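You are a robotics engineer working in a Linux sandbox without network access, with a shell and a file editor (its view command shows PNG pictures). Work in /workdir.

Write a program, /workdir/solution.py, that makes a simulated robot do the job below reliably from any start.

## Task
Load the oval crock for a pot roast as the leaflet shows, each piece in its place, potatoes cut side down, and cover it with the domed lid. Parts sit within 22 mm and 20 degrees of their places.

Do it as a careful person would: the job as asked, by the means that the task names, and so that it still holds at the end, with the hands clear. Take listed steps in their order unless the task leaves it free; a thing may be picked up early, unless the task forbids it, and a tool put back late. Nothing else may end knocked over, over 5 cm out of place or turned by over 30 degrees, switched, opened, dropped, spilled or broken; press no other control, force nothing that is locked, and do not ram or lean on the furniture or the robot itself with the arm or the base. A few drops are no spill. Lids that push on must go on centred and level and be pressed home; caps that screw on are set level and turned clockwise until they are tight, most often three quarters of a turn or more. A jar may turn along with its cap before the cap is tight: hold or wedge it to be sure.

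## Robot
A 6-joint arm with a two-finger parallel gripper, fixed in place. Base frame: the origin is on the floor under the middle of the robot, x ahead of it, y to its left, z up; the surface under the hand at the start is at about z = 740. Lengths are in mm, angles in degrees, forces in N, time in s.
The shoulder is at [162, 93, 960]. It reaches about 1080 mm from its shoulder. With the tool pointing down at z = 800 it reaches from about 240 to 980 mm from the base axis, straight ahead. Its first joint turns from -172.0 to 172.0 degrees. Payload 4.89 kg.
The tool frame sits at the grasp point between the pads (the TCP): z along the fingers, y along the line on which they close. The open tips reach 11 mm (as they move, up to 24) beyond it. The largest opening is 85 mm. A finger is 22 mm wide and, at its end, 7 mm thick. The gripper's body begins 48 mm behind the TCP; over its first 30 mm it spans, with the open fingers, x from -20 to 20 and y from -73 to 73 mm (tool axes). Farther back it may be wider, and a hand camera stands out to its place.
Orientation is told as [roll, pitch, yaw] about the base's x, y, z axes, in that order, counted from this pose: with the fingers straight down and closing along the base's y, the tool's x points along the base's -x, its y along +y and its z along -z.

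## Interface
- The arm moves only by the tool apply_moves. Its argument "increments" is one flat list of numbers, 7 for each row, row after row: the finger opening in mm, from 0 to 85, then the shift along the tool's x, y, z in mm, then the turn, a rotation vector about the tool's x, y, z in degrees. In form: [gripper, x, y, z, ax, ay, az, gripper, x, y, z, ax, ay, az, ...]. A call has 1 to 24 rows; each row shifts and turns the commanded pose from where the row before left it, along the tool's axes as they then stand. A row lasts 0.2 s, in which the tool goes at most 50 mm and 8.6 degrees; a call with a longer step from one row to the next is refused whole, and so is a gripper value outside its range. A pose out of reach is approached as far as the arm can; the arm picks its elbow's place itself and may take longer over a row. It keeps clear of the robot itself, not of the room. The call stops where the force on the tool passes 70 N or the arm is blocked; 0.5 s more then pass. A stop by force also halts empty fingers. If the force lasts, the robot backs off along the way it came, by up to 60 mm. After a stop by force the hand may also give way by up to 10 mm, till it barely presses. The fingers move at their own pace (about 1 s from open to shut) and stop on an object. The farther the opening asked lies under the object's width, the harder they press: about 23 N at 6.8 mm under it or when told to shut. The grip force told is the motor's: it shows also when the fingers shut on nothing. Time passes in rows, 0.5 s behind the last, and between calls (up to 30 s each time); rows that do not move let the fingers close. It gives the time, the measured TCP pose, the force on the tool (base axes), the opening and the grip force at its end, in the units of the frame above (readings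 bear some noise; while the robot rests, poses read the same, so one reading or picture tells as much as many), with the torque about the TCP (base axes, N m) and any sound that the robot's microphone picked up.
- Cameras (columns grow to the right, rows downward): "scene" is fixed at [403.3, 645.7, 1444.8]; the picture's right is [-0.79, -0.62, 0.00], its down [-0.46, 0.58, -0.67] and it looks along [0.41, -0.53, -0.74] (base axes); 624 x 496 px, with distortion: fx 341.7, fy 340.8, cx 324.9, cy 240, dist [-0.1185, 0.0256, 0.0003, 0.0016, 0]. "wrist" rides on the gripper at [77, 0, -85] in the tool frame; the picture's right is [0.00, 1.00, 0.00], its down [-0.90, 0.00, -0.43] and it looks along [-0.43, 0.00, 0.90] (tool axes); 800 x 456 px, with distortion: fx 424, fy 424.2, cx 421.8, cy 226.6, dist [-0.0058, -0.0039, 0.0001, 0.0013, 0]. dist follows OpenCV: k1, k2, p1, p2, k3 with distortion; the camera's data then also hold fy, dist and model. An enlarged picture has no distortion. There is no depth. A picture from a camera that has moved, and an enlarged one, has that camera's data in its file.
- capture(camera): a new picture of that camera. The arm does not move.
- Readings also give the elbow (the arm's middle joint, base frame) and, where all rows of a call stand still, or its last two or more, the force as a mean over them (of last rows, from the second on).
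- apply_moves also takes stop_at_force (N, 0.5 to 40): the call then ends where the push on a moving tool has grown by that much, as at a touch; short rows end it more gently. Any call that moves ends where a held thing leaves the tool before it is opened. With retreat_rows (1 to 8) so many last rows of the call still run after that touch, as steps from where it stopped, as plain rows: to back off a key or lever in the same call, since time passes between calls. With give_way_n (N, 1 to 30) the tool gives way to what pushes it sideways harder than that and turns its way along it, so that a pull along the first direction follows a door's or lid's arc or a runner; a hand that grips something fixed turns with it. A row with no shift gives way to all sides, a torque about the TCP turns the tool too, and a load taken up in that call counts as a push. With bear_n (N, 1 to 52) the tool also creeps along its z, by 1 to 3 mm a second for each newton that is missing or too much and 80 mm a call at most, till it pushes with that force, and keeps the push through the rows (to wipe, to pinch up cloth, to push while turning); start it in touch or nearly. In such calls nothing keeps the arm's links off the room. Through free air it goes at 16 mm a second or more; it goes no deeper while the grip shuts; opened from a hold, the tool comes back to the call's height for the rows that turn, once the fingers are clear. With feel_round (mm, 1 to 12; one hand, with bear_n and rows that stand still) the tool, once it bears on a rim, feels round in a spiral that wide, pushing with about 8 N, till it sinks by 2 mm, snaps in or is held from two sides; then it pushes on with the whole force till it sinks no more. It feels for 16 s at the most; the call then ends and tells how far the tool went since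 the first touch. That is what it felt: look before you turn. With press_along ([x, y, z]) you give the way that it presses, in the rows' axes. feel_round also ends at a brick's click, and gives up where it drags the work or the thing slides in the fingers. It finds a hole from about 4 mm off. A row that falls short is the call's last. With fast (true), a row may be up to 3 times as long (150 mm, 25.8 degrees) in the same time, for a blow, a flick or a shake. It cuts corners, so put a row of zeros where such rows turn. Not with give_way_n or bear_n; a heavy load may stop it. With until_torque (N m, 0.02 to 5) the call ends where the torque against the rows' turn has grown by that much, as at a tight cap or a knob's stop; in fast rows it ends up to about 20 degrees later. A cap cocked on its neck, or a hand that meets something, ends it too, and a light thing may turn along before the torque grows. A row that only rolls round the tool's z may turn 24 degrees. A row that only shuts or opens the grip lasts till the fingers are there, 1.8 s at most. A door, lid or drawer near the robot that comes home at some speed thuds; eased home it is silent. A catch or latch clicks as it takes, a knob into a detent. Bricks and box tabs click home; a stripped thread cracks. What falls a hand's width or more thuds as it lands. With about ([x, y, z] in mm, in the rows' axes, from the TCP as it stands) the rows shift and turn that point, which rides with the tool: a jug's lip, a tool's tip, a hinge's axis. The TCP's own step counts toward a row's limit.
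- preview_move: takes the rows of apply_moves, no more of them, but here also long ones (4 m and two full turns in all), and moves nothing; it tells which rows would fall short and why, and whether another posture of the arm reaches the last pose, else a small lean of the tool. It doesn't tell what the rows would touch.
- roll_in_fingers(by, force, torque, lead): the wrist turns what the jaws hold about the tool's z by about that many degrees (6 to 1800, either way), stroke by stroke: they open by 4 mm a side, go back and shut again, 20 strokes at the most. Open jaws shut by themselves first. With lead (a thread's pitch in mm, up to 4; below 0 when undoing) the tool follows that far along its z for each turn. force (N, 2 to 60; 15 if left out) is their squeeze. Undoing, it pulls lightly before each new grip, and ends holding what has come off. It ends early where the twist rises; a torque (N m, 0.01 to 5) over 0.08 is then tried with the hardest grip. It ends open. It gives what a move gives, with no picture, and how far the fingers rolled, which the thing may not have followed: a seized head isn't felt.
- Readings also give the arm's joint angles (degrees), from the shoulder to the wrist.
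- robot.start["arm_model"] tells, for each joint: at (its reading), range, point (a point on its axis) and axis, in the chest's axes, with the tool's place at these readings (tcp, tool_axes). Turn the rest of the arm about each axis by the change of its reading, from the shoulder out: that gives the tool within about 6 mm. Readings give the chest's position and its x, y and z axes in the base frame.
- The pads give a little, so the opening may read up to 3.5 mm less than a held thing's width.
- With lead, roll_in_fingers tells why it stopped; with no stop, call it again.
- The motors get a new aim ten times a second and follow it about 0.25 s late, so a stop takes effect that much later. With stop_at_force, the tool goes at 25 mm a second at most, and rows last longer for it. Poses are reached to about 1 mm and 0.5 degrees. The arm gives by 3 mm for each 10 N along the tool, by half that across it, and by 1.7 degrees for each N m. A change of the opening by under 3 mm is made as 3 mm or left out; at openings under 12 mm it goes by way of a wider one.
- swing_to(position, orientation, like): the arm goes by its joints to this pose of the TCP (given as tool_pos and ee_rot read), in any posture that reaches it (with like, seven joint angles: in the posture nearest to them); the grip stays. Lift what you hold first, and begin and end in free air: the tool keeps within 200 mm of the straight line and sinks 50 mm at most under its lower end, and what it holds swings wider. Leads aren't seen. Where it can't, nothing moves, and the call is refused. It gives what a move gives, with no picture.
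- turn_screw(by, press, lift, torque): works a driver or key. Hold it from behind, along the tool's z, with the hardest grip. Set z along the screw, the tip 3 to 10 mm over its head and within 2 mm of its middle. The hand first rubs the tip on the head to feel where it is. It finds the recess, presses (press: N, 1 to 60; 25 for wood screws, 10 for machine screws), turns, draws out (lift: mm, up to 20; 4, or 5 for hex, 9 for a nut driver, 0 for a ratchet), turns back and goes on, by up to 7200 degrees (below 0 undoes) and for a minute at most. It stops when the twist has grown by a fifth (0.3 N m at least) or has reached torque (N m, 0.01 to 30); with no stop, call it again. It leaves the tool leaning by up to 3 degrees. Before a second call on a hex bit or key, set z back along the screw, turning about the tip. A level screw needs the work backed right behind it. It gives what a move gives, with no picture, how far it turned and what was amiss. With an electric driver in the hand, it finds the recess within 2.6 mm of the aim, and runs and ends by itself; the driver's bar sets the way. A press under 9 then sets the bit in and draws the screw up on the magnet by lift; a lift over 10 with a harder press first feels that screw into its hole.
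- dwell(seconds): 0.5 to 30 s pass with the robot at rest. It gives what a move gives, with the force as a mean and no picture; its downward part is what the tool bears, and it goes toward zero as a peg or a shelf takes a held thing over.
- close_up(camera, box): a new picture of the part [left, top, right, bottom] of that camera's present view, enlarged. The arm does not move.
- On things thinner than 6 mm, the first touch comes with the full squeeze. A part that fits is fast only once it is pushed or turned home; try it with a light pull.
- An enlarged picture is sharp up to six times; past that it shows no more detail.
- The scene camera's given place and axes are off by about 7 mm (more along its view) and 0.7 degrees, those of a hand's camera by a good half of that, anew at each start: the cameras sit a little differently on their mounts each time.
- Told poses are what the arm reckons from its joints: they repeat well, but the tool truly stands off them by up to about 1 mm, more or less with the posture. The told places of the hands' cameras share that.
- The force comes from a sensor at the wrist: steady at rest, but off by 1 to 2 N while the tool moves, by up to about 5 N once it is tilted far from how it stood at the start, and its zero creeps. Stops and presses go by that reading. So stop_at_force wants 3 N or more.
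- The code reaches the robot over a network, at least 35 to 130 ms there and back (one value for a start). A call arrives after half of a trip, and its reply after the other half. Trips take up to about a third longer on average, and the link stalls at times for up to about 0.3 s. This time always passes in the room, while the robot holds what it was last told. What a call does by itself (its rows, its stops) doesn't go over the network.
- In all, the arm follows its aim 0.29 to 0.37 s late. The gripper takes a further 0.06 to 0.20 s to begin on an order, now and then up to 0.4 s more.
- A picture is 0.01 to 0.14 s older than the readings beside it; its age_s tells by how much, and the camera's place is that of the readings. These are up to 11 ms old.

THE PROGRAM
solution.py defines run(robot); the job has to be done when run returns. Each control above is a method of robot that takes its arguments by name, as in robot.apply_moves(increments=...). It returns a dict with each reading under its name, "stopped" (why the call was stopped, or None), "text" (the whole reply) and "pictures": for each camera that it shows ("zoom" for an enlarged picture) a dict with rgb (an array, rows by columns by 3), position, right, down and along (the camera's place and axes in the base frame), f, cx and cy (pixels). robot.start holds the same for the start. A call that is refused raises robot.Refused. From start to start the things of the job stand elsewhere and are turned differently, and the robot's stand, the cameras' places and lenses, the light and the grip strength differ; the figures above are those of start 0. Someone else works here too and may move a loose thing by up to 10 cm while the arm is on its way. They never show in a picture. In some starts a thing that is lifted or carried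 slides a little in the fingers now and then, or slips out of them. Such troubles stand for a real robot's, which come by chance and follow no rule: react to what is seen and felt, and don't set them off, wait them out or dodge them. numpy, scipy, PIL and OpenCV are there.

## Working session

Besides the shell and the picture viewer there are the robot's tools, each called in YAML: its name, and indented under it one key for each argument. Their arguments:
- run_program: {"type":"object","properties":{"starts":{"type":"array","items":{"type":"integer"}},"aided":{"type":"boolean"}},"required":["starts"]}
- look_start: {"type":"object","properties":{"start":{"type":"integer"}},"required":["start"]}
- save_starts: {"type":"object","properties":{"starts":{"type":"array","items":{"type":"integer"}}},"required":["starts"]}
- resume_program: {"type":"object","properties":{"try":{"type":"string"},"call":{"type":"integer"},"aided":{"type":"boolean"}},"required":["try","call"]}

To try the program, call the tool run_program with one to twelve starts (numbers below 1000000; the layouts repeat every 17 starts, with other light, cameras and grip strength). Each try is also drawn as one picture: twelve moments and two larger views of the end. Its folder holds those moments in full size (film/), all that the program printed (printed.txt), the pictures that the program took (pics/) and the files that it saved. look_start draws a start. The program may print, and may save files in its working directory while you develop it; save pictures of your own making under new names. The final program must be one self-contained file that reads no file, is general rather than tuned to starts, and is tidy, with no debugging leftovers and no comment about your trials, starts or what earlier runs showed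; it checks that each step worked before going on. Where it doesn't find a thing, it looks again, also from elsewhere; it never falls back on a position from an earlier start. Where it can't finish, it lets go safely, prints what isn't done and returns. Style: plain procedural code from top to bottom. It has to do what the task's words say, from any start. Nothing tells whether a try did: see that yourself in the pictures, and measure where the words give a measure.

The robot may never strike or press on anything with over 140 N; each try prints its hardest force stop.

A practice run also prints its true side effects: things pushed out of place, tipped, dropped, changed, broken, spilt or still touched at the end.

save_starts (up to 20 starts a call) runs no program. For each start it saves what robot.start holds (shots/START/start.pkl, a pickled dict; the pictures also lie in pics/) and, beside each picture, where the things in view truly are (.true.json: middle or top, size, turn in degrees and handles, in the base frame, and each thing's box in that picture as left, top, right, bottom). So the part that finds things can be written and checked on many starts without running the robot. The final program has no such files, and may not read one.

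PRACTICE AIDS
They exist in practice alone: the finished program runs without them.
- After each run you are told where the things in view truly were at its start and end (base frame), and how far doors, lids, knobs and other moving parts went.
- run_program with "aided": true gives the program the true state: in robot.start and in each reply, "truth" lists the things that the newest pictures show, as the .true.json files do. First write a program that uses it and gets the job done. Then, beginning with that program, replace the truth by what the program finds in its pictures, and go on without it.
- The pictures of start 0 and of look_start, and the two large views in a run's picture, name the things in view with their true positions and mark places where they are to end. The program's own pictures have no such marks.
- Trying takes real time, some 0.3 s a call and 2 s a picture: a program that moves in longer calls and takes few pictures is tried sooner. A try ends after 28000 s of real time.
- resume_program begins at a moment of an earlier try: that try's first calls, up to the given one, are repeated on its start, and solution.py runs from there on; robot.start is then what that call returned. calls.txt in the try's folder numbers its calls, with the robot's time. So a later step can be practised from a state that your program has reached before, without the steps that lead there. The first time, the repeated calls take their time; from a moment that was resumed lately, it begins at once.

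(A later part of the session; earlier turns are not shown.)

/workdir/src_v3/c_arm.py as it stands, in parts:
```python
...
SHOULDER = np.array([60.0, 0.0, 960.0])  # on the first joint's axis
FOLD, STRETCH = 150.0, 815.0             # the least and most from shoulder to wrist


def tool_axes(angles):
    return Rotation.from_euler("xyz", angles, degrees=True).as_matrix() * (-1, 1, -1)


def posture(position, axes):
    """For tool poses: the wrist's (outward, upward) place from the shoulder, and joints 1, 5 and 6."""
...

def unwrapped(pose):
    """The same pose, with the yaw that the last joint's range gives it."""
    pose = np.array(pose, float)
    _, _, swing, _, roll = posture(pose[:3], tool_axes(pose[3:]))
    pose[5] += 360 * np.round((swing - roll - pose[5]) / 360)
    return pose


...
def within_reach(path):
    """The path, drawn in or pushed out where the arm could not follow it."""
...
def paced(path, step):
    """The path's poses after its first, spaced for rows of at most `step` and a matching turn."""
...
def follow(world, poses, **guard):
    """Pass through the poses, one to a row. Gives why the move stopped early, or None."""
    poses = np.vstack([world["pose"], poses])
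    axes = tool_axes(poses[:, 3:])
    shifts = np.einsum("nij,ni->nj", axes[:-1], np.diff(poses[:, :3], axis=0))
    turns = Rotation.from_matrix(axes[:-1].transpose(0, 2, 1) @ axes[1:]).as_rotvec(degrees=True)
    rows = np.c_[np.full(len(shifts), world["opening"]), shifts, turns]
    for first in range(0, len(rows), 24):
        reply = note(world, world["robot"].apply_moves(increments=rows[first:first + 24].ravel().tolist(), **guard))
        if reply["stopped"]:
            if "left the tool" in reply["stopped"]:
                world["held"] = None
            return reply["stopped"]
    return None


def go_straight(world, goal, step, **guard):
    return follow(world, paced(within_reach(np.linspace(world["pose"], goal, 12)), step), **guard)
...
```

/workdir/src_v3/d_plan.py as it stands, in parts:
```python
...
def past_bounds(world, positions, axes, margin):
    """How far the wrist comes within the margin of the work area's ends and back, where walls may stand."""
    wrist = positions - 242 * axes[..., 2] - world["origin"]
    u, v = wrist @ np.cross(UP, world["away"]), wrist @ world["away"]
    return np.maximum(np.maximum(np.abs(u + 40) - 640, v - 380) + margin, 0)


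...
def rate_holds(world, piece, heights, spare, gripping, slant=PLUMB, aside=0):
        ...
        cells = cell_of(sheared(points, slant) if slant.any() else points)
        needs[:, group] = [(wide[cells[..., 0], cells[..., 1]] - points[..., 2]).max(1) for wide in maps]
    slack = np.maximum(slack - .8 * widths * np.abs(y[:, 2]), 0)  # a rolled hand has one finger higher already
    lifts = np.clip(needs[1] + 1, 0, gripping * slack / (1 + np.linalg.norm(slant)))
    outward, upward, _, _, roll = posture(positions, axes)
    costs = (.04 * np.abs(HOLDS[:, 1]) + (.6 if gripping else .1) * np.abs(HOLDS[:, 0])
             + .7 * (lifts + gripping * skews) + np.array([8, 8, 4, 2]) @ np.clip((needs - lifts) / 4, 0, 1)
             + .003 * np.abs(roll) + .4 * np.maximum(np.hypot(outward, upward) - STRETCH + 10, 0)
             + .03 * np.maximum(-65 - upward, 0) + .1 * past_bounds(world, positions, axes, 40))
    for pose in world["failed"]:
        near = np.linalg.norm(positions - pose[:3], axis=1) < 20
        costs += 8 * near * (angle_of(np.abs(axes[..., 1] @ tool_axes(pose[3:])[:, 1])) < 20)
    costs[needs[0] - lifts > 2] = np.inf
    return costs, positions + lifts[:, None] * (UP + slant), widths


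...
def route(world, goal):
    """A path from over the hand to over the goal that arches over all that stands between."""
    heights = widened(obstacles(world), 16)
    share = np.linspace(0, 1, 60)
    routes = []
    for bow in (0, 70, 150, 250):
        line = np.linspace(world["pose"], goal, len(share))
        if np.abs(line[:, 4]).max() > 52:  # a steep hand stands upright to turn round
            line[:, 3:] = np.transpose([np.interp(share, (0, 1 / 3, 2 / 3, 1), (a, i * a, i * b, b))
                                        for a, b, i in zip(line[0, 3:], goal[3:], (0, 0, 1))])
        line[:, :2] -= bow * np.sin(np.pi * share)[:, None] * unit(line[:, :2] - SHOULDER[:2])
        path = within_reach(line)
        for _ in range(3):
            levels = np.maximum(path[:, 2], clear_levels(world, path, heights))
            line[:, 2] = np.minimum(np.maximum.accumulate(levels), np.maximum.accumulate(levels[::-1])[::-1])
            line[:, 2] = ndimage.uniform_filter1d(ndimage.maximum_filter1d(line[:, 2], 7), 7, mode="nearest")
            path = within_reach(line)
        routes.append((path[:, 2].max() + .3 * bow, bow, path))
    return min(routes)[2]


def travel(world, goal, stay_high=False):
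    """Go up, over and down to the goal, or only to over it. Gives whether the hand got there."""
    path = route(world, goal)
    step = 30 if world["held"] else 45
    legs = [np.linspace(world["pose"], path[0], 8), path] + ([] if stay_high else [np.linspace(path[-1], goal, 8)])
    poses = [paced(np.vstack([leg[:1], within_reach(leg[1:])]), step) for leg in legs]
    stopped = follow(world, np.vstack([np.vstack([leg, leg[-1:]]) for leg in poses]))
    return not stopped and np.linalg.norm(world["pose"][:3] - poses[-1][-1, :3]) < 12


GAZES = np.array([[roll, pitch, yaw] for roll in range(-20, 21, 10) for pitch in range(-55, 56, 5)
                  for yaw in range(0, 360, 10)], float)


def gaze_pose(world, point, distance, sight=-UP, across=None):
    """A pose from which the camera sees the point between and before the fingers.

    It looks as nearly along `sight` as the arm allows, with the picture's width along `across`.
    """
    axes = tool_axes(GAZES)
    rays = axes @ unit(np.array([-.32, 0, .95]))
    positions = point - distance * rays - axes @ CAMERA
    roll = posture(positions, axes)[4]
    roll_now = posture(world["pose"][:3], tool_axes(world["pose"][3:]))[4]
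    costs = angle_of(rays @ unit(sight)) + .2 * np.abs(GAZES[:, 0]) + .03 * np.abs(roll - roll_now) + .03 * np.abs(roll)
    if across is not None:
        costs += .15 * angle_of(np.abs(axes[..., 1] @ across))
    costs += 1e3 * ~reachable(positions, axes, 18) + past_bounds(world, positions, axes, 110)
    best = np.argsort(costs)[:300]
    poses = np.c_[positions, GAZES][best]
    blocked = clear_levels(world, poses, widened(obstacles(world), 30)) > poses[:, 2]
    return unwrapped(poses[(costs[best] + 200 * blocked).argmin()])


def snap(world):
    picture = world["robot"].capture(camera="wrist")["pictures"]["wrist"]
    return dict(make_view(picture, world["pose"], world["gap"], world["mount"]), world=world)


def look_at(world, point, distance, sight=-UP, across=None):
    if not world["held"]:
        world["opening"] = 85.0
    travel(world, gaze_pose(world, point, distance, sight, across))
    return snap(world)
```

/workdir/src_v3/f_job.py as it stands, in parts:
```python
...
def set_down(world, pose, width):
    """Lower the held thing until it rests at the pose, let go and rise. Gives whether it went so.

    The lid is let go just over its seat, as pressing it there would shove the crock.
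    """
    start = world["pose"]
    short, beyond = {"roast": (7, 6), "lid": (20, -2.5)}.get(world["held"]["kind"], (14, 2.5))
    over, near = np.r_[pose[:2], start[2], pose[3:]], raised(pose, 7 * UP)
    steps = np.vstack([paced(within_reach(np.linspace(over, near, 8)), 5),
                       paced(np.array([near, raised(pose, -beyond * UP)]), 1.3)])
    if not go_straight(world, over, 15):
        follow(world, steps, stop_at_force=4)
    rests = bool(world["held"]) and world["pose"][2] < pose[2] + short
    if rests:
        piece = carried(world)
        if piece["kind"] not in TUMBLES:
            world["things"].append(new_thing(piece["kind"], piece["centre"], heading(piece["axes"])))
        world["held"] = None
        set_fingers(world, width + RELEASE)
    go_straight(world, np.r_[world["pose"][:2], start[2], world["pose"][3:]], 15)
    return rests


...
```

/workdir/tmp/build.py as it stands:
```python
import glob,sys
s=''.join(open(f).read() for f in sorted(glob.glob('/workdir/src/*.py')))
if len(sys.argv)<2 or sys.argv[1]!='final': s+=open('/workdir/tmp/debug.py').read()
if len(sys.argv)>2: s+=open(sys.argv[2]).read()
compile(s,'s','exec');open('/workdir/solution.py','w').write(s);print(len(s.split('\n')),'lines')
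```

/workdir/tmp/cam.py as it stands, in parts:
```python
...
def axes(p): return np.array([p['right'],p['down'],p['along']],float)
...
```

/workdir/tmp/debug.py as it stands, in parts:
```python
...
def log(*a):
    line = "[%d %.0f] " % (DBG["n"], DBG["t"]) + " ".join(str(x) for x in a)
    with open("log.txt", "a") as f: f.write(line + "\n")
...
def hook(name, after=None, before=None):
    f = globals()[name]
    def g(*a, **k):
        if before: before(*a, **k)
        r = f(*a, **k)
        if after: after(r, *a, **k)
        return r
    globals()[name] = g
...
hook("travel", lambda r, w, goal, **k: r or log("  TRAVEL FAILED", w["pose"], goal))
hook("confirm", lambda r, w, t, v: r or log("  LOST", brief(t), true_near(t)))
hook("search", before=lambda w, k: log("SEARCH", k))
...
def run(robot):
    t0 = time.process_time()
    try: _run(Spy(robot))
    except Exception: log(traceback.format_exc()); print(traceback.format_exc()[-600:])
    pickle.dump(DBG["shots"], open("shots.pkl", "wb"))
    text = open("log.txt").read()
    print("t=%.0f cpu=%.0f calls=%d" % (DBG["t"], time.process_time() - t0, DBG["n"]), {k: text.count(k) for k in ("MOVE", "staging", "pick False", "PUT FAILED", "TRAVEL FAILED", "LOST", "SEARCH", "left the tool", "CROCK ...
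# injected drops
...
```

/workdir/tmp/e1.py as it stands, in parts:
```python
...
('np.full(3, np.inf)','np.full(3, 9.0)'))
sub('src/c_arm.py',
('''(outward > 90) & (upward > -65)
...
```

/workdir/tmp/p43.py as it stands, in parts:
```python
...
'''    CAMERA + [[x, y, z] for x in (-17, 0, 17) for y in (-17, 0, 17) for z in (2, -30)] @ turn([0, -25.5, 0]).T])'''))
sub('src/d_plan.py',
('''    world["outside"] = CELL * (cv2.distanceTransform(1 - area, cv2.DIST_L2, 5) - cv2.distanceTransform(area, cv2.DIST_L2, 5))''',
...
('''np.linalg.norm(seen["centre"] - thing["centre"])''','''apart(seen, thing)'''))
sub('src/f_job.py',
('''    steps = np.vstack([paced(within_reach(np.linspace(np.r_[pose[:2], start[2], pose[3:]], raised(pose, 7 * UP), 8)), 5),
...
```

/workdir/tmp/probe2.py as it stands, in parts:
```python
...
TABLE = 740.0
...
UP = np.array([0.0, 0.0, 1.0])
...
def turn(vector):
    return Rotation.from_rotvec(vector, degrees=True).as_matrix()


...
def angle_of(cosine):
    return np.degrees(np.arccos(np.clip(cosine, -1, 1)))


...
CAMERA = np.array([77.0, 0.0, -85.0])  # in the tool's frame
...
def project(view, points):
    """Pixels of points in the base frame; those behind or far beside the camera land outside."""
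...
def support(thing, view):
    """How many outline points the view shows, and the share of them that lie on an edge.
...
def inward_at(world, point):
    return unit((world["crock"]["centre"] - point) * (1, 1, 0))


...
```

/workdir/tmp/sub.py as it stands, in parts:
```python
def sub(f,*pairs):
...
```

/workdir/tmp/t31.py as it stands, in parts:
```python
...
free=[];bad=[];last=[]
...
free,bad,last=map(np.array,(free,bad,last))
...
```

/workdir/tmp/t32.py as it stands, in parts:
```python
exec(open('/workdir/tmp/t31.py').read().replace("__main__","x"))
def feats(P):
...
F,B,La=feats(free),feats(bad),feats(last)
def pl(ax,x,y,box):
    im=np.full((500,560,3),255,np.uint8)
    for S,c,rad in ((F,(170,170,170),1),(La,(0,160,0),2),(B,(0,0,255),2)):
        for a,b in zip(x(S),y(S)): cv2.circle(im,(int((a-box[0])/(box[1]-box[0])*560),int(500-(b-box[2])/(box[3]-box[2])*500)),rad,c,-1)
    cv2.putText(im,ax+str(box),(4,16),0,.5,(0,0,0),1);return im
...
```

```bash
cd /workdir && cat > tmp/p44.py <<'EOF'
import sys; sys.path.insert(0,'/workdir/tmp')
from sub import sub
sub('src/c_arm.py',
('''def unwrapped(pose):''','''def crowding(position, axes):
    """Roughly how far tool poses take the arm into the room that it keeps from its own shoulder and stand."""
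    outward, upward, swing, _, _ = posture(position, axes)
    ahead = np.stack([np.cos(np.radians(swing)), np.sin(np.radians(swing)), 0 * swing], -1)
    tips, camera = (((point - SHOULDER) * ahead).sum(-1) for point in (position, position + axes @ CAMERA))
    at_shoulder = [155 - tips, 155 - camera, 175 - np.hypot(outward, upward)]
    at_stand = [np.minimum(190 - position[..., 0], 300 - np.abs(position[..., 1])),
                np.minimum(5 * (swing - 22), 310 - outward), 5 * (-100 - swing)]
    return np.maximum(np.max(at_shoulder + at_stand, axis=0), 0)


def unwrapped(pose):'''),
('''            return reply["stopped"]
    return None
''','''            return reply["stopped"]
        if np.linalg.norm(world["pose"][:3] - poses[:first + 25][-1, :3]) > 12:
            return SHORT
    return None
'''),
('''FOLD, STRETCH = 150.0, 815.0             # the least and most from shoulder to wrist
''','''FOLD, STRETCH = 150.0, 815.0             # the least and most from shoulder to wrist
SHORT = "the arm could not follow"
'''))
sub('src/d_plan.py',
('''             + .03 * np.maximum(-65 - upward, 0) + .1 * past_bounds(world, positions, axes, 40))
''','''             + .03 * np.maximum(-65 - upward, 0) + .1 * past_bounds(world, positions, axes, 40)
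             + .2 * crowding(positions, axes))
'''),
('''        costs += 8 * near * (angle_of(np.abs(axes[..., 1] @ tool_axes(pose[3:])[:, 1])) < 20)
''','''        alike = (axes * tool_axes(pose[3:])).sum(-2)  # the cosines between their x, y and z
        costs += near * (8 * (angle_of(np.abs(alike[:, 1])) < 20) + 4 * (angle_of(alike.min(1)) < 12))
'''),
('for bow in (0, 70, 150, 250):','for bow in (0, 70, 150, 250, -70, -150):'),
('''        routes.append((path[:, 2].max() + .3 * bow, bow, path))
''','''        cost = path[:, 2].max() + .3 * abs(bow) + 40 * (bow < 0) + 4 * crowding(path[:, :3], tool_axes(path[:, 3:])).max()
        routes.append((cost, bow, path))
'''),
(('''    """Go up, over and down to the goal, or only''','''

GAZES ='''),'''    """Go up, over and down to the goal, or only to over it. Gives whether the hand got there.

    Where the arm cannot follow, it backs out along the way it came.
    """
    start, path = world["pose"], route(world, goal)
    step = 30 if world["held"] else 45
    legs = [np.linspace(start, path[0], 8), path] + ([] if stay_high else [np.linspace(path[-1], goal, 8)])
    legs = [paced(np.vstack([leg[:1], within_reach(leg[1:])]), step) for leg in legs]
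    poses = np.vstack([np.vstack([leg, leg[-1:]]) for leg in legs])
    stopped = follow(world, poses)
    if stopped == SHORT:
        last = np.linalg.norm((poses - world["pose"]) * (1, 1, 1, 4, 4, 4), axis=1).argmin()
        follow(world, paced(np.vstack([start, poses[:last], world["pose"]])[::-1][:6], step))
    return not stopped
'''),
('''    best = np.argsort(costs)[:300]
''','''    costs += 3 * crowding(positions, axes)
    for pose in world["failed"]:
        costs += 30 * (np.linalg.norm(positions - pose[:3], axis=1) < 90)
    best = np.argsort(costs)[:300]
'''),
('''    travel(world, gaze_pose(world, point, distance, sight, across))
    return snap(world)''','''    for _ in range(2):
        pose = gaze_pose(world, point, distance, sight, across)
        if travel(world, pose):
            break
        world["failed"].append(pose)
    return snap(world)'''))
sub('src/f_job.py',('"roast": (7, 6)','"roast": (14, 6)'))
EOF
python3 tmp/p44.py; python3 tmp/build.py; cat > tmp/t35.py <<'EOF'
exec(open('/workdir/tmp/t32.py').read().split('def pl(')[0])
cb=crowding(bad[:,:3],tool_axes(bad[:,3:]));cf=crowding(free[:,:3],tool_axes(free[:,3:]))
print((cb>0).mean(),(cb>10).mean(),(cf>0).mean(),np.percentile(cb,[5,10,25,50]))
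for i in np.where(cb<5)[0]: print(bad[i],'o,u,d,sw,lift,b,r',np.array([B[k][i] for k in ('o','u','d','sw','lift','b','r')]),'tcp',B['q'][i,0],'cam',B['q'][i,1])
EOF
python3 tmp/t35.py; cat tmp/t19.py | head -30; awk 'length>120{print FILENAME":"FNR": "$0}' src/*.py
```

```text
1668 lines
0.9895287958115183 0.9895287958115183 0.2037672821750023 [26. 37. 43. 61.]
[ 205. -165.  810.   -9.  -28. -222.] o,u,d,sw,lift,b,r [223. 109. 248. -76.  91.  98. 150.] tcp [ 195.  101. -150.] cam [ 292.  151. -112.]
[ 208. -189.  785.    7.  -46.   65.] o,u,d,sw,lift,b,r [ 276.   64.  283.  -96.   77.   82. -166.] tcp [ 173.  166. -175.] cam [ 284.  137. -172.]
exec(open('/workdir/tmp/stray.py').read())
ims=[]
for a in sys.argv[1:]:
    r,ps=a.split(':');r=r.replace('/','_start')
    w,vs,T=world_at(r,[int(p) for p in ps.split(',')]);n=len(w['things']);t0=time.time()
    c=w['crock']['centre'];print(a,missing(w))
    seek(w,vs,c if len(vs)<4 else c,240)
    for t in w['things'][n:]:
        L=[x for x in T if family(t['kind'])[:4] in x['name']]
        x=min(L,key=lambda x:np.linalg.norm(x['centre']-t['centre'])) if L else None
        print('  ',brief(t),x and (t['centre']-x['centre'],x['tilt']),'%.0fs'%(time.time()-t0));t0=time.time()
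        pl=plan_move(w,t,work_left(w,family(t['kind']))[0])
        print('    ',pl and (round(pl['cost'],1),HOLDS[pl['grip']],HOLDS[pl['release']],pl['target']['kind'],pl['staging'],pl['pose']),'%.0fs'%(time.time()-t0))
        for v in vs:
            q=project(v,t['centre']).astype(int);ims.append(cv2.resize(draw(v,[t])[q[1]-45:q[1]+45,q[0]-45:q[0]+45],None,fx=2,fy=2))
if ims: mont(ims,'/workdir/tmp/a.png',9,1)
src/d_plan.py:273:         cost = path[:, 2].max() + .3 * abs(bow) + 40 * (bow < 0) + 4 * crowding(path[:, :3], tool_axes(path[:, 3:])).max()
```

```bash
cd /workdir && cat > tmp/p45.py <<'EOF'
import sys; sys.path.insert(0,'/workdir/tmp')
from sub import sub
sub('src/d_plan.py',
('''        cost = path[:, 2].max() + .3 * abs(bow) + 40 * (bow < 0) + 4 * crowding(path[:, :3], tool_axes(path[:, 3:])).max()
        routes.append((cost, bow, path))
''','''        crowded = crowding(path[:, :3], tool_axes(path[:, 3:])).max()
        routes.append((path[:, 2].max() + .3 * abs(bow) + 40 * (bow < 0) + 4 * crowded, bow, path))
'''))
sub('tmp/debug.py',('hook("confirm",','hook("follow", lambda r, w, p, **k: r == SHORT and log("  SHORT", w["pose"], p[-1], [l for l in DBG["last"]["text"].split("\\n") if "reach" in l]))\nhook("confirm",'),
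('"CROCKMOVED") if','"CROCKMOVED", "SHORT") if'))
EOF
python3 tmp/p45.py; cat > tmp/x4.py <<'EOF'
def _near(w, p, pl):
    if np.hypot(p["centre"][0] - 60, p["centre"][1]) < 480 and not DBG.get("busy") and p["kind"] != "lid":
        DBG["busy"] = 1
        point = np.r_[p["centre"][:2], TABLE + 15]
        for sight in [-UP] + [.6 * turn(a * UP) @ inward_at(w, point) - UP for a in (-50, 50)]:
            v = look_at(w, point, 400, sight); log("  forced look", w["pose"], project(v, p["centre"]), support(p, v))
        DBG["busy"] = 0
hook("move", before=_near)
EOF
python3 tmp/build.py dev tmp/x4.py
```

```text
1677 lines
```

run_program:
  starts: [56,59,5,16]
  aided: true

```text
start 56: the program ran to its end; ended at 767 s after 349 calls; force stops 0; side effects: none; picture: runs/044_start56/film.png
truly, at the start (base frame, mm): oval crock middle [524.0, -63.0, 776.0], turned -91.0 degrees; tied roast middle [298.0, -23.0, 779.0], turned -85.0 degrees; domed lid middle [461.0, 336.0, 783.0], turned -92.0 degrees; onion slice middle [609.0, -358.0, 758.0], turned -100.0 degrees; onion slice middle [763.0, -457.0, 748.0], turned 11.0 degrees; onion slice middle [595.0, -486.0, 758.0], turned 160.0 degrees; potato half middle [228.0, -604.0, 751.0], turned 106.0 degrees; potato half middle [314.0, -212.0, 751.0], turned -173.0 degrees; potato half middle [381.0, -492.0, 761.0], turned 138.0 degrees; potato half middle [292.0, -494.0, 761.0], turned 153.0 degrees; potato half middle [233.0, -222.0, 751.0], turned 147.0 degrees; potato half middle [376.0, -418.0, 761.0], turned -89.0 degrees; carrot slice middle [219.0, -454.0, 750.0], turned 7.0 degrees; carrot slice middle [693.0, -550.0, 750.0], turned 27.0 degrees; carrot slice middle [231.0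, -397.0, 750.0], turned 14.0 degrees; carrot slice middle [450.0, -414.0, 760.0], turned -91.0 degrees
truly, at the end (base frame, mm): oval crock middle [524.0, -63.0, 776.0], turned -91.0 degrees; tied roast middle [525.0, -63.0, 791.0], turned 89.0 degrees; domed lid middle [526.0, -64.0, 843.0], turned 179.0 degrees; onion slice middle [524.0, -125.0, 754.0], turned 22.0 degrees; potato half middle [604.0, -64.0, 757.0], turned -148.0 degrees; potato half middle [583.0, 21.0, 757.0], turned -75.0 degrees; potato half middle [582.0, -149.0, 757.0], turned 170.0 degrees; potato half middle [443.0, -62.0, 757.0], turned -146.0 degrees; potato half middle [464.0, -150.0, 757.0], turned -102.0 degrees; potato half middle [463.0, 24.0, 757.0], turned -60.0 degrees; carrot slice middle [444.0, -109.0, 756.0], turned 74.0 degrees; carrot slice middle [604.0, -17.0, 756.0], turned 59.0 degrees; carrot slice middle [444.0, -15.0, 756.0], turned 176.0 degrees; carrot slice middle [602.0, -110.0, 756.0], turned -16.0 degrees; celery piece middle [525.0, -178.0, 754.0], turned -91.0 degrees; celery piece middle [526.0, 54.0, 754.0], turned -91.0 degrees
The crock is loaded and covered.
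t=767 cpu=80 calls=349 {'MOVE': 21, 'PUT FAILED': 1, 'TRAVEL FAILED': 1, 'left the tool': 1}

start 59: the program ran to its end; ended at 750 s after 333 calls; force stops 0; side effects: none; picture: runs/044_start59/film.png
truly, at the start (base frame, mm): oval crock middle [591.0, 5.0, 776.0], turned -89.0 degrees; tied roast middle [335.0, -8.0, 779.0], turned -87.0 degrees; domed lid middle [511.0, 391.0, 783.0], turned -91.0 degrees; onion slice middle [659.0, -308.0, 758.0], turned -100.0 degrees; onion slice middle [859.0, -384.0, 748.0], turned 100.0 degrees; onion slice middle [666.0, -545.0, 758.0], turned 94.0 degrees; potato half middle [493.0, -303.0, 761.0], turned -89.0 degrees; potato half middle [298.0, -432.0, 758.0], turned -41.0 degrees; potato half middle [390.0, -213.0, 751.0], turned -10.0 degrees; potato half middle [584.0, -304.0, 761.0], turned 155.0 degrees; potato half middle [292.0, -181.0, 751.0], turned -68.0 degrees; potato half middle [426.0, -368.0, 761.0], turned -89.0 degrees; carrot slice middle [282.0, -360.0, 750.0], turned 83.0 degrees; carrot slice middle [314.0, -580.0, 750.0], turned 27.0 degrees; carrot slice middle [739.0, -312.0, 750.0], turned -153.0 degrees; carrot slice middle [500.0, -364.0, 760.0], turned -91.0 degrees
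truly, at the end (base frame, mm): oval crock middle [591.0, 5.0, 776.0], turned -89.0 degrees; tied roast middle [591.0, 3.0, 791.0], turned -90.0 degrees; domed lid middle [592.0, 5.0, 843.0], turned -180.0 degrees; onion slice middle [591.0, 67.0, 754.0], turned -111.0 degrees; potato half middle [511.0, 5.0, 757.0], turned -51.0 degrees; potato half middle [531.0, 91.0, 757.0], turned -36.0 degrees; potato half middle [648.0, 92.0, 757.0], turned 82.0 degrees; potato half middle [670.0, 6.0, 757.0], turned -179.0 degrees; potato half middle [534.0, -84.0, 757.0], turned 42.0 degrees; potato half middle [651.0, -82.0, 757.0], turned -63.0 degrees; carrot slice middle [671.0, -38.0, 756.0], turned 46.0 degrees; carrot slice middle [668.0, 53.0, 756.0], turned 90.0 degrees; carrot slice middle [512.0, -42.0, 756.0], turned -132.0 degrees; carrot slice middle [512.0, 52.0, 756.0], turned -19.0 degrees; celery piece middle [594.0, -110.0, 754.0], turned -89.0 degrees; celery piece middle [590.0, 121.0, 754.0], turned -89.0 degrees
The crock is loaded and covered.
t=749 cpu=73 calls=333 {'MOVE': 20}

start 5: the program ran to its end; ended at 793 s after 344 calls; force stops 0; side effects: none; picture: runs/044_start5/film.png
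truly, at the start (base frame, mm): oval crock middle [524.0, -63.0, 776.0], turned -91.0 degrees; tied roast middle [298.0, -23.0, 779.0], turned -85.0 degrees; domed lid middle [461.0, 336.0, 783.0], turned -92.0 degrees; onion slice middle [609.0, -358.0, 758.0], turned -100.0 degrees; onion slice middle [763.0, -457.0, 748.0], turned 11.0 degrees; onion slice middle [595.0, -486.0, 758.0], turned 160.0 degrees; potato half middle [228.0, -604.0, 751.0], turned 106.0 degrees; potato half middle [314.0, -212.0, 751.0], turned -173.0 degrees; potato half middle [381.0, -492.0, 761.0], turned 138.0 degrees; potato half middle [292.0, -494.0, 761.0], turned 153.0 degrees; potato half middle [233.0, -222.0, 751.0], turned 147.0 degrees; potato half middle [376.0, -418.0, 761.0], turned -89.0 degrees; carrot slice middle [219.0, -454.0, 750.0], turned 7.0 degrees; carrot slice middle [693.0, -550.0, 750.0], turned 27.0 degrees; carrot slice middle [231.0, -397.0, 750.0], turned 14.0 degrees; carrot slice middle [450.0, -414.0, 760.0], turned -91.0 degrees
truly, at the end (base frame, mm): oval crock middle [524.0, -63.0, 776.0], turned -91.0 degrees; tied roast middle [525.0, -62.0, 791.0], turned 89.0 degrees; domed lid middle [525.0, -62.0, 843.0], turned 178.0 degrees; onion slice middle [526.0, -125.0, 754.0], turned 23.0 degrees; potato half middle [605.0, -63.0, 757.0], turned -151.0 degrees; potato half middle [585.0, 24.0, 757.0], turned -69.0 degrees; potato half middle [583.0, -149.0, 757.0], turned 162.0 degrees; potato half middle [445.0, -60.0, 757.0], turned -144.0 degrees; potato half middle [465.0, -148.0, 757.0], turned -95.0 degrees; potato half middle [468.0, 25.0, 757.0], turned -61.0 degrees; carrot slice middle [445.0, -106.0, 756.0], turned 79.0 degrees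; carrot slice middle [604.0, -17.0, 756.0], turned 60.0 degrees; carrot slice middle [603.0, -110.0, 756.0], turned 51.0 degrees; carrot slice middle [446.0, -15.0, 756.0], turned -14.0 degrees; celery piece middle [527.0, 53.0, 754.0], turned -91.0 degrees; celery piece middle [524.0, -179.0, 754.0], turned -91.0 degrees
The crock is loaded and covered.
t=793 cpu=82 calls=344 {'MOVE': 21, 'pick False': 1}

start 16: the program ran to its end; ended at 868 s after 364 calls; force stops 0; side effects: none; picture: runs/044_start16/film.png
truly, at the start (base frame, mm): oval crock middle [904.0, -128.0, 776.0], turned -135.0 degrees; tied roast middle [745.0, 53.0, 779.0], turned -141.0 degrees; domed lid middle [1116.0, 194.0, 783.0], turned -139.0 degrees; onion slice middle [743.0, -401.0, 758.0], turned -145.0 degrees; onion slice middle [693.0, -502.0, 758.0], turned 102.0 degrees; onion slice middle [814.0, -514.0, 748.0], turned 18.0 degrees; potato half middle [643.0, -64.0, 758.0], turned 69.0 degrees; potato half middle [410.0, -270.0, 761.0], turned 143.0 degrees; potato half middle [496.0, -101.0, 751.0], turned 167.0 degrees; potato half middle [415.0, -466.0, 751.0], turned -142.0 degrees; potato half middle [457.0, -315.0, 761.0], turned -119.0 degrees; potato half middle [536.0, -279.0, 761.0], turned -134.0 degrees; carrot slice middle [545.0, -61.0, 750.0], turned 133.0 degrees; carrot slice middle [285.0, -319.0, 750.0], turned -47.0 degrees; carrot slice middle [604.0, -150.0, 750.0], turned 54.0 degrees; carrot slice middle [591.0, -328.0, 760.0], turned -136.0 degrees
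truly, at the end (base frame, mm): oval crock middle [904.0, -128.0, 776.0], turned -135.0 degrees; tied roast middle [905.0, -131.0, 791.0], turned -139.0 degrees; domed lid middle [904.0, -129.0, 843.0], turned 132.0 degrees; onion slice middle [860.0, -172.0, 754.0], turned -102.0 degrees; onion slice middle [951.0, -91.0, 754.0], turned 157.0 degrees; onion slice middle [905.0, -129.0, 754.0], turned 43.0 degrees; potato half middle [850.0, -72.0, 757.0], turned 2.0 degrees; potato half middle [1005.0, -113.0, 757.0], turned 179.0 degrees; potato half middle [958.0, -187.0, 757.0], turned 175.0 degrees; potato half middle [800.0, -144.0, 757.0], turned -42.0 degrees; potato half middle [926.0, -26.0, 757.0], turned -153.0 degrees; potato half middle [881.0, -231.0, 757.0], turned -171.0 degrees; carrot slice middle [922.0, -219.0, 756.0], turned 124.0 degrees; carrot slice middle [989.0, -156.0, 756.0], turned 24.0 degrees; carrot slice middle [882.0, -39.0, 756.0], turned -76.0 degrees; carrot slice middle [817.0, -102.0, 756.0], turned -155.0 degrees
The crock is loaded and covered.
t=868 cpu=72 calls=364 {'MOVE': 21, 'pick False': 1}
```

```bash
cd /workdir && cp tmp/solution_v3.py solution.py; for s in 56 59 5 16; do echo == $s; f=$(find runs/044_start$s -name log.txt); grep "SHORT\|FAILED\|pick False\|forced\|MOVE roast\|LOST\|left the" $f | cut -c1-230; done
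```

```text
== 56
[70 167]   forced look [ 349.5  -33.3 1048.4    0.    19.9   -9.9] [418.8 175.9] (106, 0.8959096969373777)
[72 170]   forced look [ 262.7   96.  1026.   -19.9   -5.   -19.8] [408.1 185. ] (99, 0.8195289716239113)
[74 175]   forced look [ 217.6 -181.4  995.1    9.8   45.  -100.3] [422.5 162.9] (102, 0.6706165271449555)
[74 175] MOVE roast[298. -24. 779.] y95 t0 q0.87 -> [524.3 -63.1 791. ] cost 2.8 [  0.  -25.   95.2] [  0. -25. 180.]  
[150 342]   forced look [ 339.1 -257.4 1047.9    0.2   19.9  -60.2] [417.9 176.3] (40, 0.9929680933541082)
[152 345]   forced look [ 243.2 -186.1 1044.3    0.1   -5.   -20. ] [417.9 173.5] (40, 0.993571108871117)
[154 350]   forced look [ 314.3 -405.1  982.7   -0.3   49.9  -90.1] [419.3 176.6] (40, 0.9819946029525113)
[171 385]   forced look [ 258.6 -266.5 1047.     0.1   20.2  -60.2] [416.9 177.7] (40, 0.9946125434772763)
[173 388]   forced look [ 211.1 -209.5 1052.1   -0.1    4.8  -29.9] [418.9 173.7] (40, 0.9817932124845775)
[175 392]   forced look [ 198.3 -411.5  983.     0.    50.4  -99.9] [419.5 179.5] (40, 0.9831203161093992)
[233 521]   forced look [ 251.  -449.6 1048.2   -0.1   20.   -69.8] [417.9 172.4] (40, 0.9921092386655825)
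[235 525]   forced look [ 155.3 -396.9 1044.1    0.1   -5.     0.1] [417.8 172.9] (40, 0.9762990699121948)
[237 529]   forced look [ 263.  -505.  1031.    10.    -9.8   79.8] [416.9 175.4] (40, 0.9884464852934208)
[285 639]    stop: stopped in row 7: the held thing left the tool; the commanded pose is now the measured one [ 427.4 -530.3  825.4] F [0.3 0.  0.6]
[285 639]   TRAVEL FAILED [ 427.4 -530.3  825.4   -0.1   14.7 -116.6] [527.8 -63.1 879.2   0.   15.    0.2]
[285 639]   PUT FAILED gap 19.5
== 59
[70 178]   forced look [ 385.3  -26.4 1049.4   -0.2   20.1  -19.9] [424.7 173. ] (106, 0.8562064609503535)
[72 180]   forced look [ 279.8  104.4 1025.8  -19.8   -5.1  -10.1] [413.2 182.6] (101, 0.6905400933541442)
[74 186]   forced look [ 256.7 -165.1  995.8   10.3   45.   -99.7] [425.5 161.7] (102, 0.8085342181474791)
[74 186] MOVE roast[335.9  -7.8 779. ] y93 t0 q0.83 -> [591.7   5.7 791. ] cost 1.5 [ -0.   15.  -86.7] [  0.  15. 180.]  
[147 343]   forced look [ 432.  -246.9 1049.5   -0.3   20.1  -39.8] [424.7 172.8] (40, 0.9926066182302812)
[149 346]   forced look [ 278.7 -225.8 1031.2   10.1  -10.3  -20.3] [422.  169.3] (40, 0.9837047392189753)
[151 350]   forced look [ 421.7 -381.2  999.2   -0.1   45.1  -80. ] [421.9 176.3] (40, 0.9807324462354604)
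[167 385]   forced look [ 320.2 -228.8 1047.5    0.1   20.1  -59.6] [422.5 171.3] (40, 0.996446122345431)
[169 388]   forced look [ 244.3 -163.4 1049.     0.    -0.1  -20.2] [423.3 171.3] (40, 0.9854449393890281)
[171 393]   forced look [ 258.5 -370.1  982.8    0.2   50.1  -99.9] [422.3 176. ] (40, 0.984226785268454)
[230 528]   forced look [ 300.6 -410.2 1049.4   -0.1   20.   -69.9] [422.8 172.9] (40, 0.9965309252472299)
[232 532]   forced look [ 181.2 -359.5 1036.     0.   -10.    -0.3] [423.3 169.5] (40, 0.965216500876263)
[234 536]   forced look [ 314.7 -467.5 1030.8   10.1   -9.9   80.3] [422.  170.8] (40, 0.9768603419459143)
== 5
[68 171]   forced look [ 350.   -32.4 1049.     0.    20.3  -10.1] [422.9 173.4] (106, 0.9137682416119601)
[70 174]   forced look [ 262.    96.5 1025.6  -19.7   -5.2  -19.8] [411.9 182. ] (99, 0.7655725816408717)
[72 178]   forced look [ 217.3 -179.8  996.4   10.    44.8 -100.1] [427.3 161.7] (102, 0.6519335902899255)
[72 178] MOVE roast[297.7 -22.9 779. ] y95 t0 q0.86 -> [524.5 -62.2 791. ] cost 3.0 [  0.  -25.   95.2] [  0. -25. 180.]  
[106 259]   pick False gap 56.8 F [0.  0.2 0.3]
[157 384]   forced look [ 340.  -256.5 1049.2   -0.1   20.2  -60.1] [423.2 175.7] (40, 0.9932150206629654)
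[159 387]   forced look [ 242.8 -185.  1043.1   -0.2   -5.1  -20. ] [423.3 171.2] (40, 0.9780162467340194)
[161 391]   forced look [ 314.5 -403.   982.6    0.1   50.2  -89.9] [422.4 176.9] (40, 0.9958753217993375)
[178 427]   forced look [ 258.6 -267.5 1049.5    0.    19.6  -59.9] [423.6 171.2] (40, 0.9966332486491141)
[180 430]   forced look [ 211.4 -208.8 1052.1    0.1    5.1  -29.9] [421.9 172.8] (40, 0.9798101585102892)
[182 435]   forced look [ 197.9 -410.   983.    -0.2   50.1 -100.2] [424.8 177. ] (40, 0.9835533746838916)
[224 532]   forced look [ 227.1 -504.5 1048.6    0.2   20.   -79.6] [422.5 174.4] (40, 0.9948479900813771)
[226 536]   forced look [ 142.4 -452.5 1043.8   -0.2   -4.8   -0.2] [423.6 171.5] (40, 0.96937040773639)
[228 541]   forced look [ 251.1 -560.2 1031.1   10.1  -10.1   79.7] [422.3 169.5] (40, 0.9883091874108894)
[244 578]   forced look [ 248.6 -446.1 1049.8   -0.2   20.   -70.2] [424.3 174.5] (40, 0.997502216777321)
[246 582]   forced look [ 154.3 -396.5 1044.     0.1   -5.    -0.1] [422.6 171. ] (40, 0.9879807725853997)
[248 587]   forced look [ 263.5 -502.8 1031.4    9.8   -9.9   80.1] [423.3 169.8] (40, 0.9889322875262107)
== 16
[59 156]   pick False gap 71.0 F [0.7 0.  0.5]
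[79 203] MOVE roast[745.8  51.7 779. ] y40 t0 q0.85 -> [ 904.3 -131.   791. ] cost 0.3 [ 0.  -0.  40.4] [0. 0. 0.]  
[158 388]   forced look [ 537.6  -69.6 1048.     0.1   19.9   40.5] [423.3 178.9] (40, 0.9892977248509794)
[160 392]   forced look [ 431.   -24.1 1035.8    0.4  -10.2  -50.1] [418.6 175.5] (40, 0.9754996216164029)
[162 396]   forced look [ 435.8 -196.2 1031.7   10.2   -9.7   29.8] [420.4 177. ] (40, 0.991804260435643)
[180 437]   forced look [ 436.4 -226.6 1048.6   -0.1   19.8   60.1] [422.2 178.4] (40, 0.9906266953973464)
[182 442]   forced look [ 322.8 -221.2 1036.6    0.3   -9.8  -29.9] [419.1 181.9] (40, 0.9879360048098018)
[184 445]   forced look [ 385.1 -359.4 1039.1   10.    -4.7   40. ] [422.3 182.3] (40, 0.9866790552886696)
[246 598]   forced look [ 312.  -275.8 1048.3   -0.1   20.2   60.2] [423.7 180.5] (40, 0.9823299678456714)
[248 602]   forced look [ 219.2 -256.5 1039.1   -9.7   -5.   -10.3] [420.7 176. ] (40, 0.9946678252093356)
[250 605]   forced look [ 311.1 -364.3 1048.9    9.9    9.8   30. ] [421.  176.1] (40, 0.9937993362790462)
[280 680]   forced look [ 474.3 -144.8 1048.3    0.    19.9   59.8] [420.4 177.8] (40, 0.9999514753255612)
[282 685]   forced look [ 370.6 -126.8 1035.2    0.1   -9.8  -39.9] [420.4 178.7] (40, 0.998715779493797)
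[284 689]   forced look [ 404.9 -293.9 1032.     9.7   -9.9   40. ] [422.1 176.9] (40, 0.9694959746694046)
```

```bash
cd /workdir && awk 'length>120' src/*.py; python3 tmp/build.py final && cp solution.py tmp/solution_v4.py && rm -rf src_v4 && cp -r src src_v4 && wc -l solution.py && python3 -c "import ast;ast.parse(open('solution.py').read())" && grep -n "print(" solution.py; ls
```

```text
1577 lines
1576 solution.py
1573:        print(f"The robot refused a call: {refusal}")
1576:    print("Not done: " + ", ".join(undone) if undone else "The crock is loaded and covered.")
pics
runs
shots
solution.py
src
src_pre
src_v1
src_v2
src_v3
src_v4
start0
tmp
```

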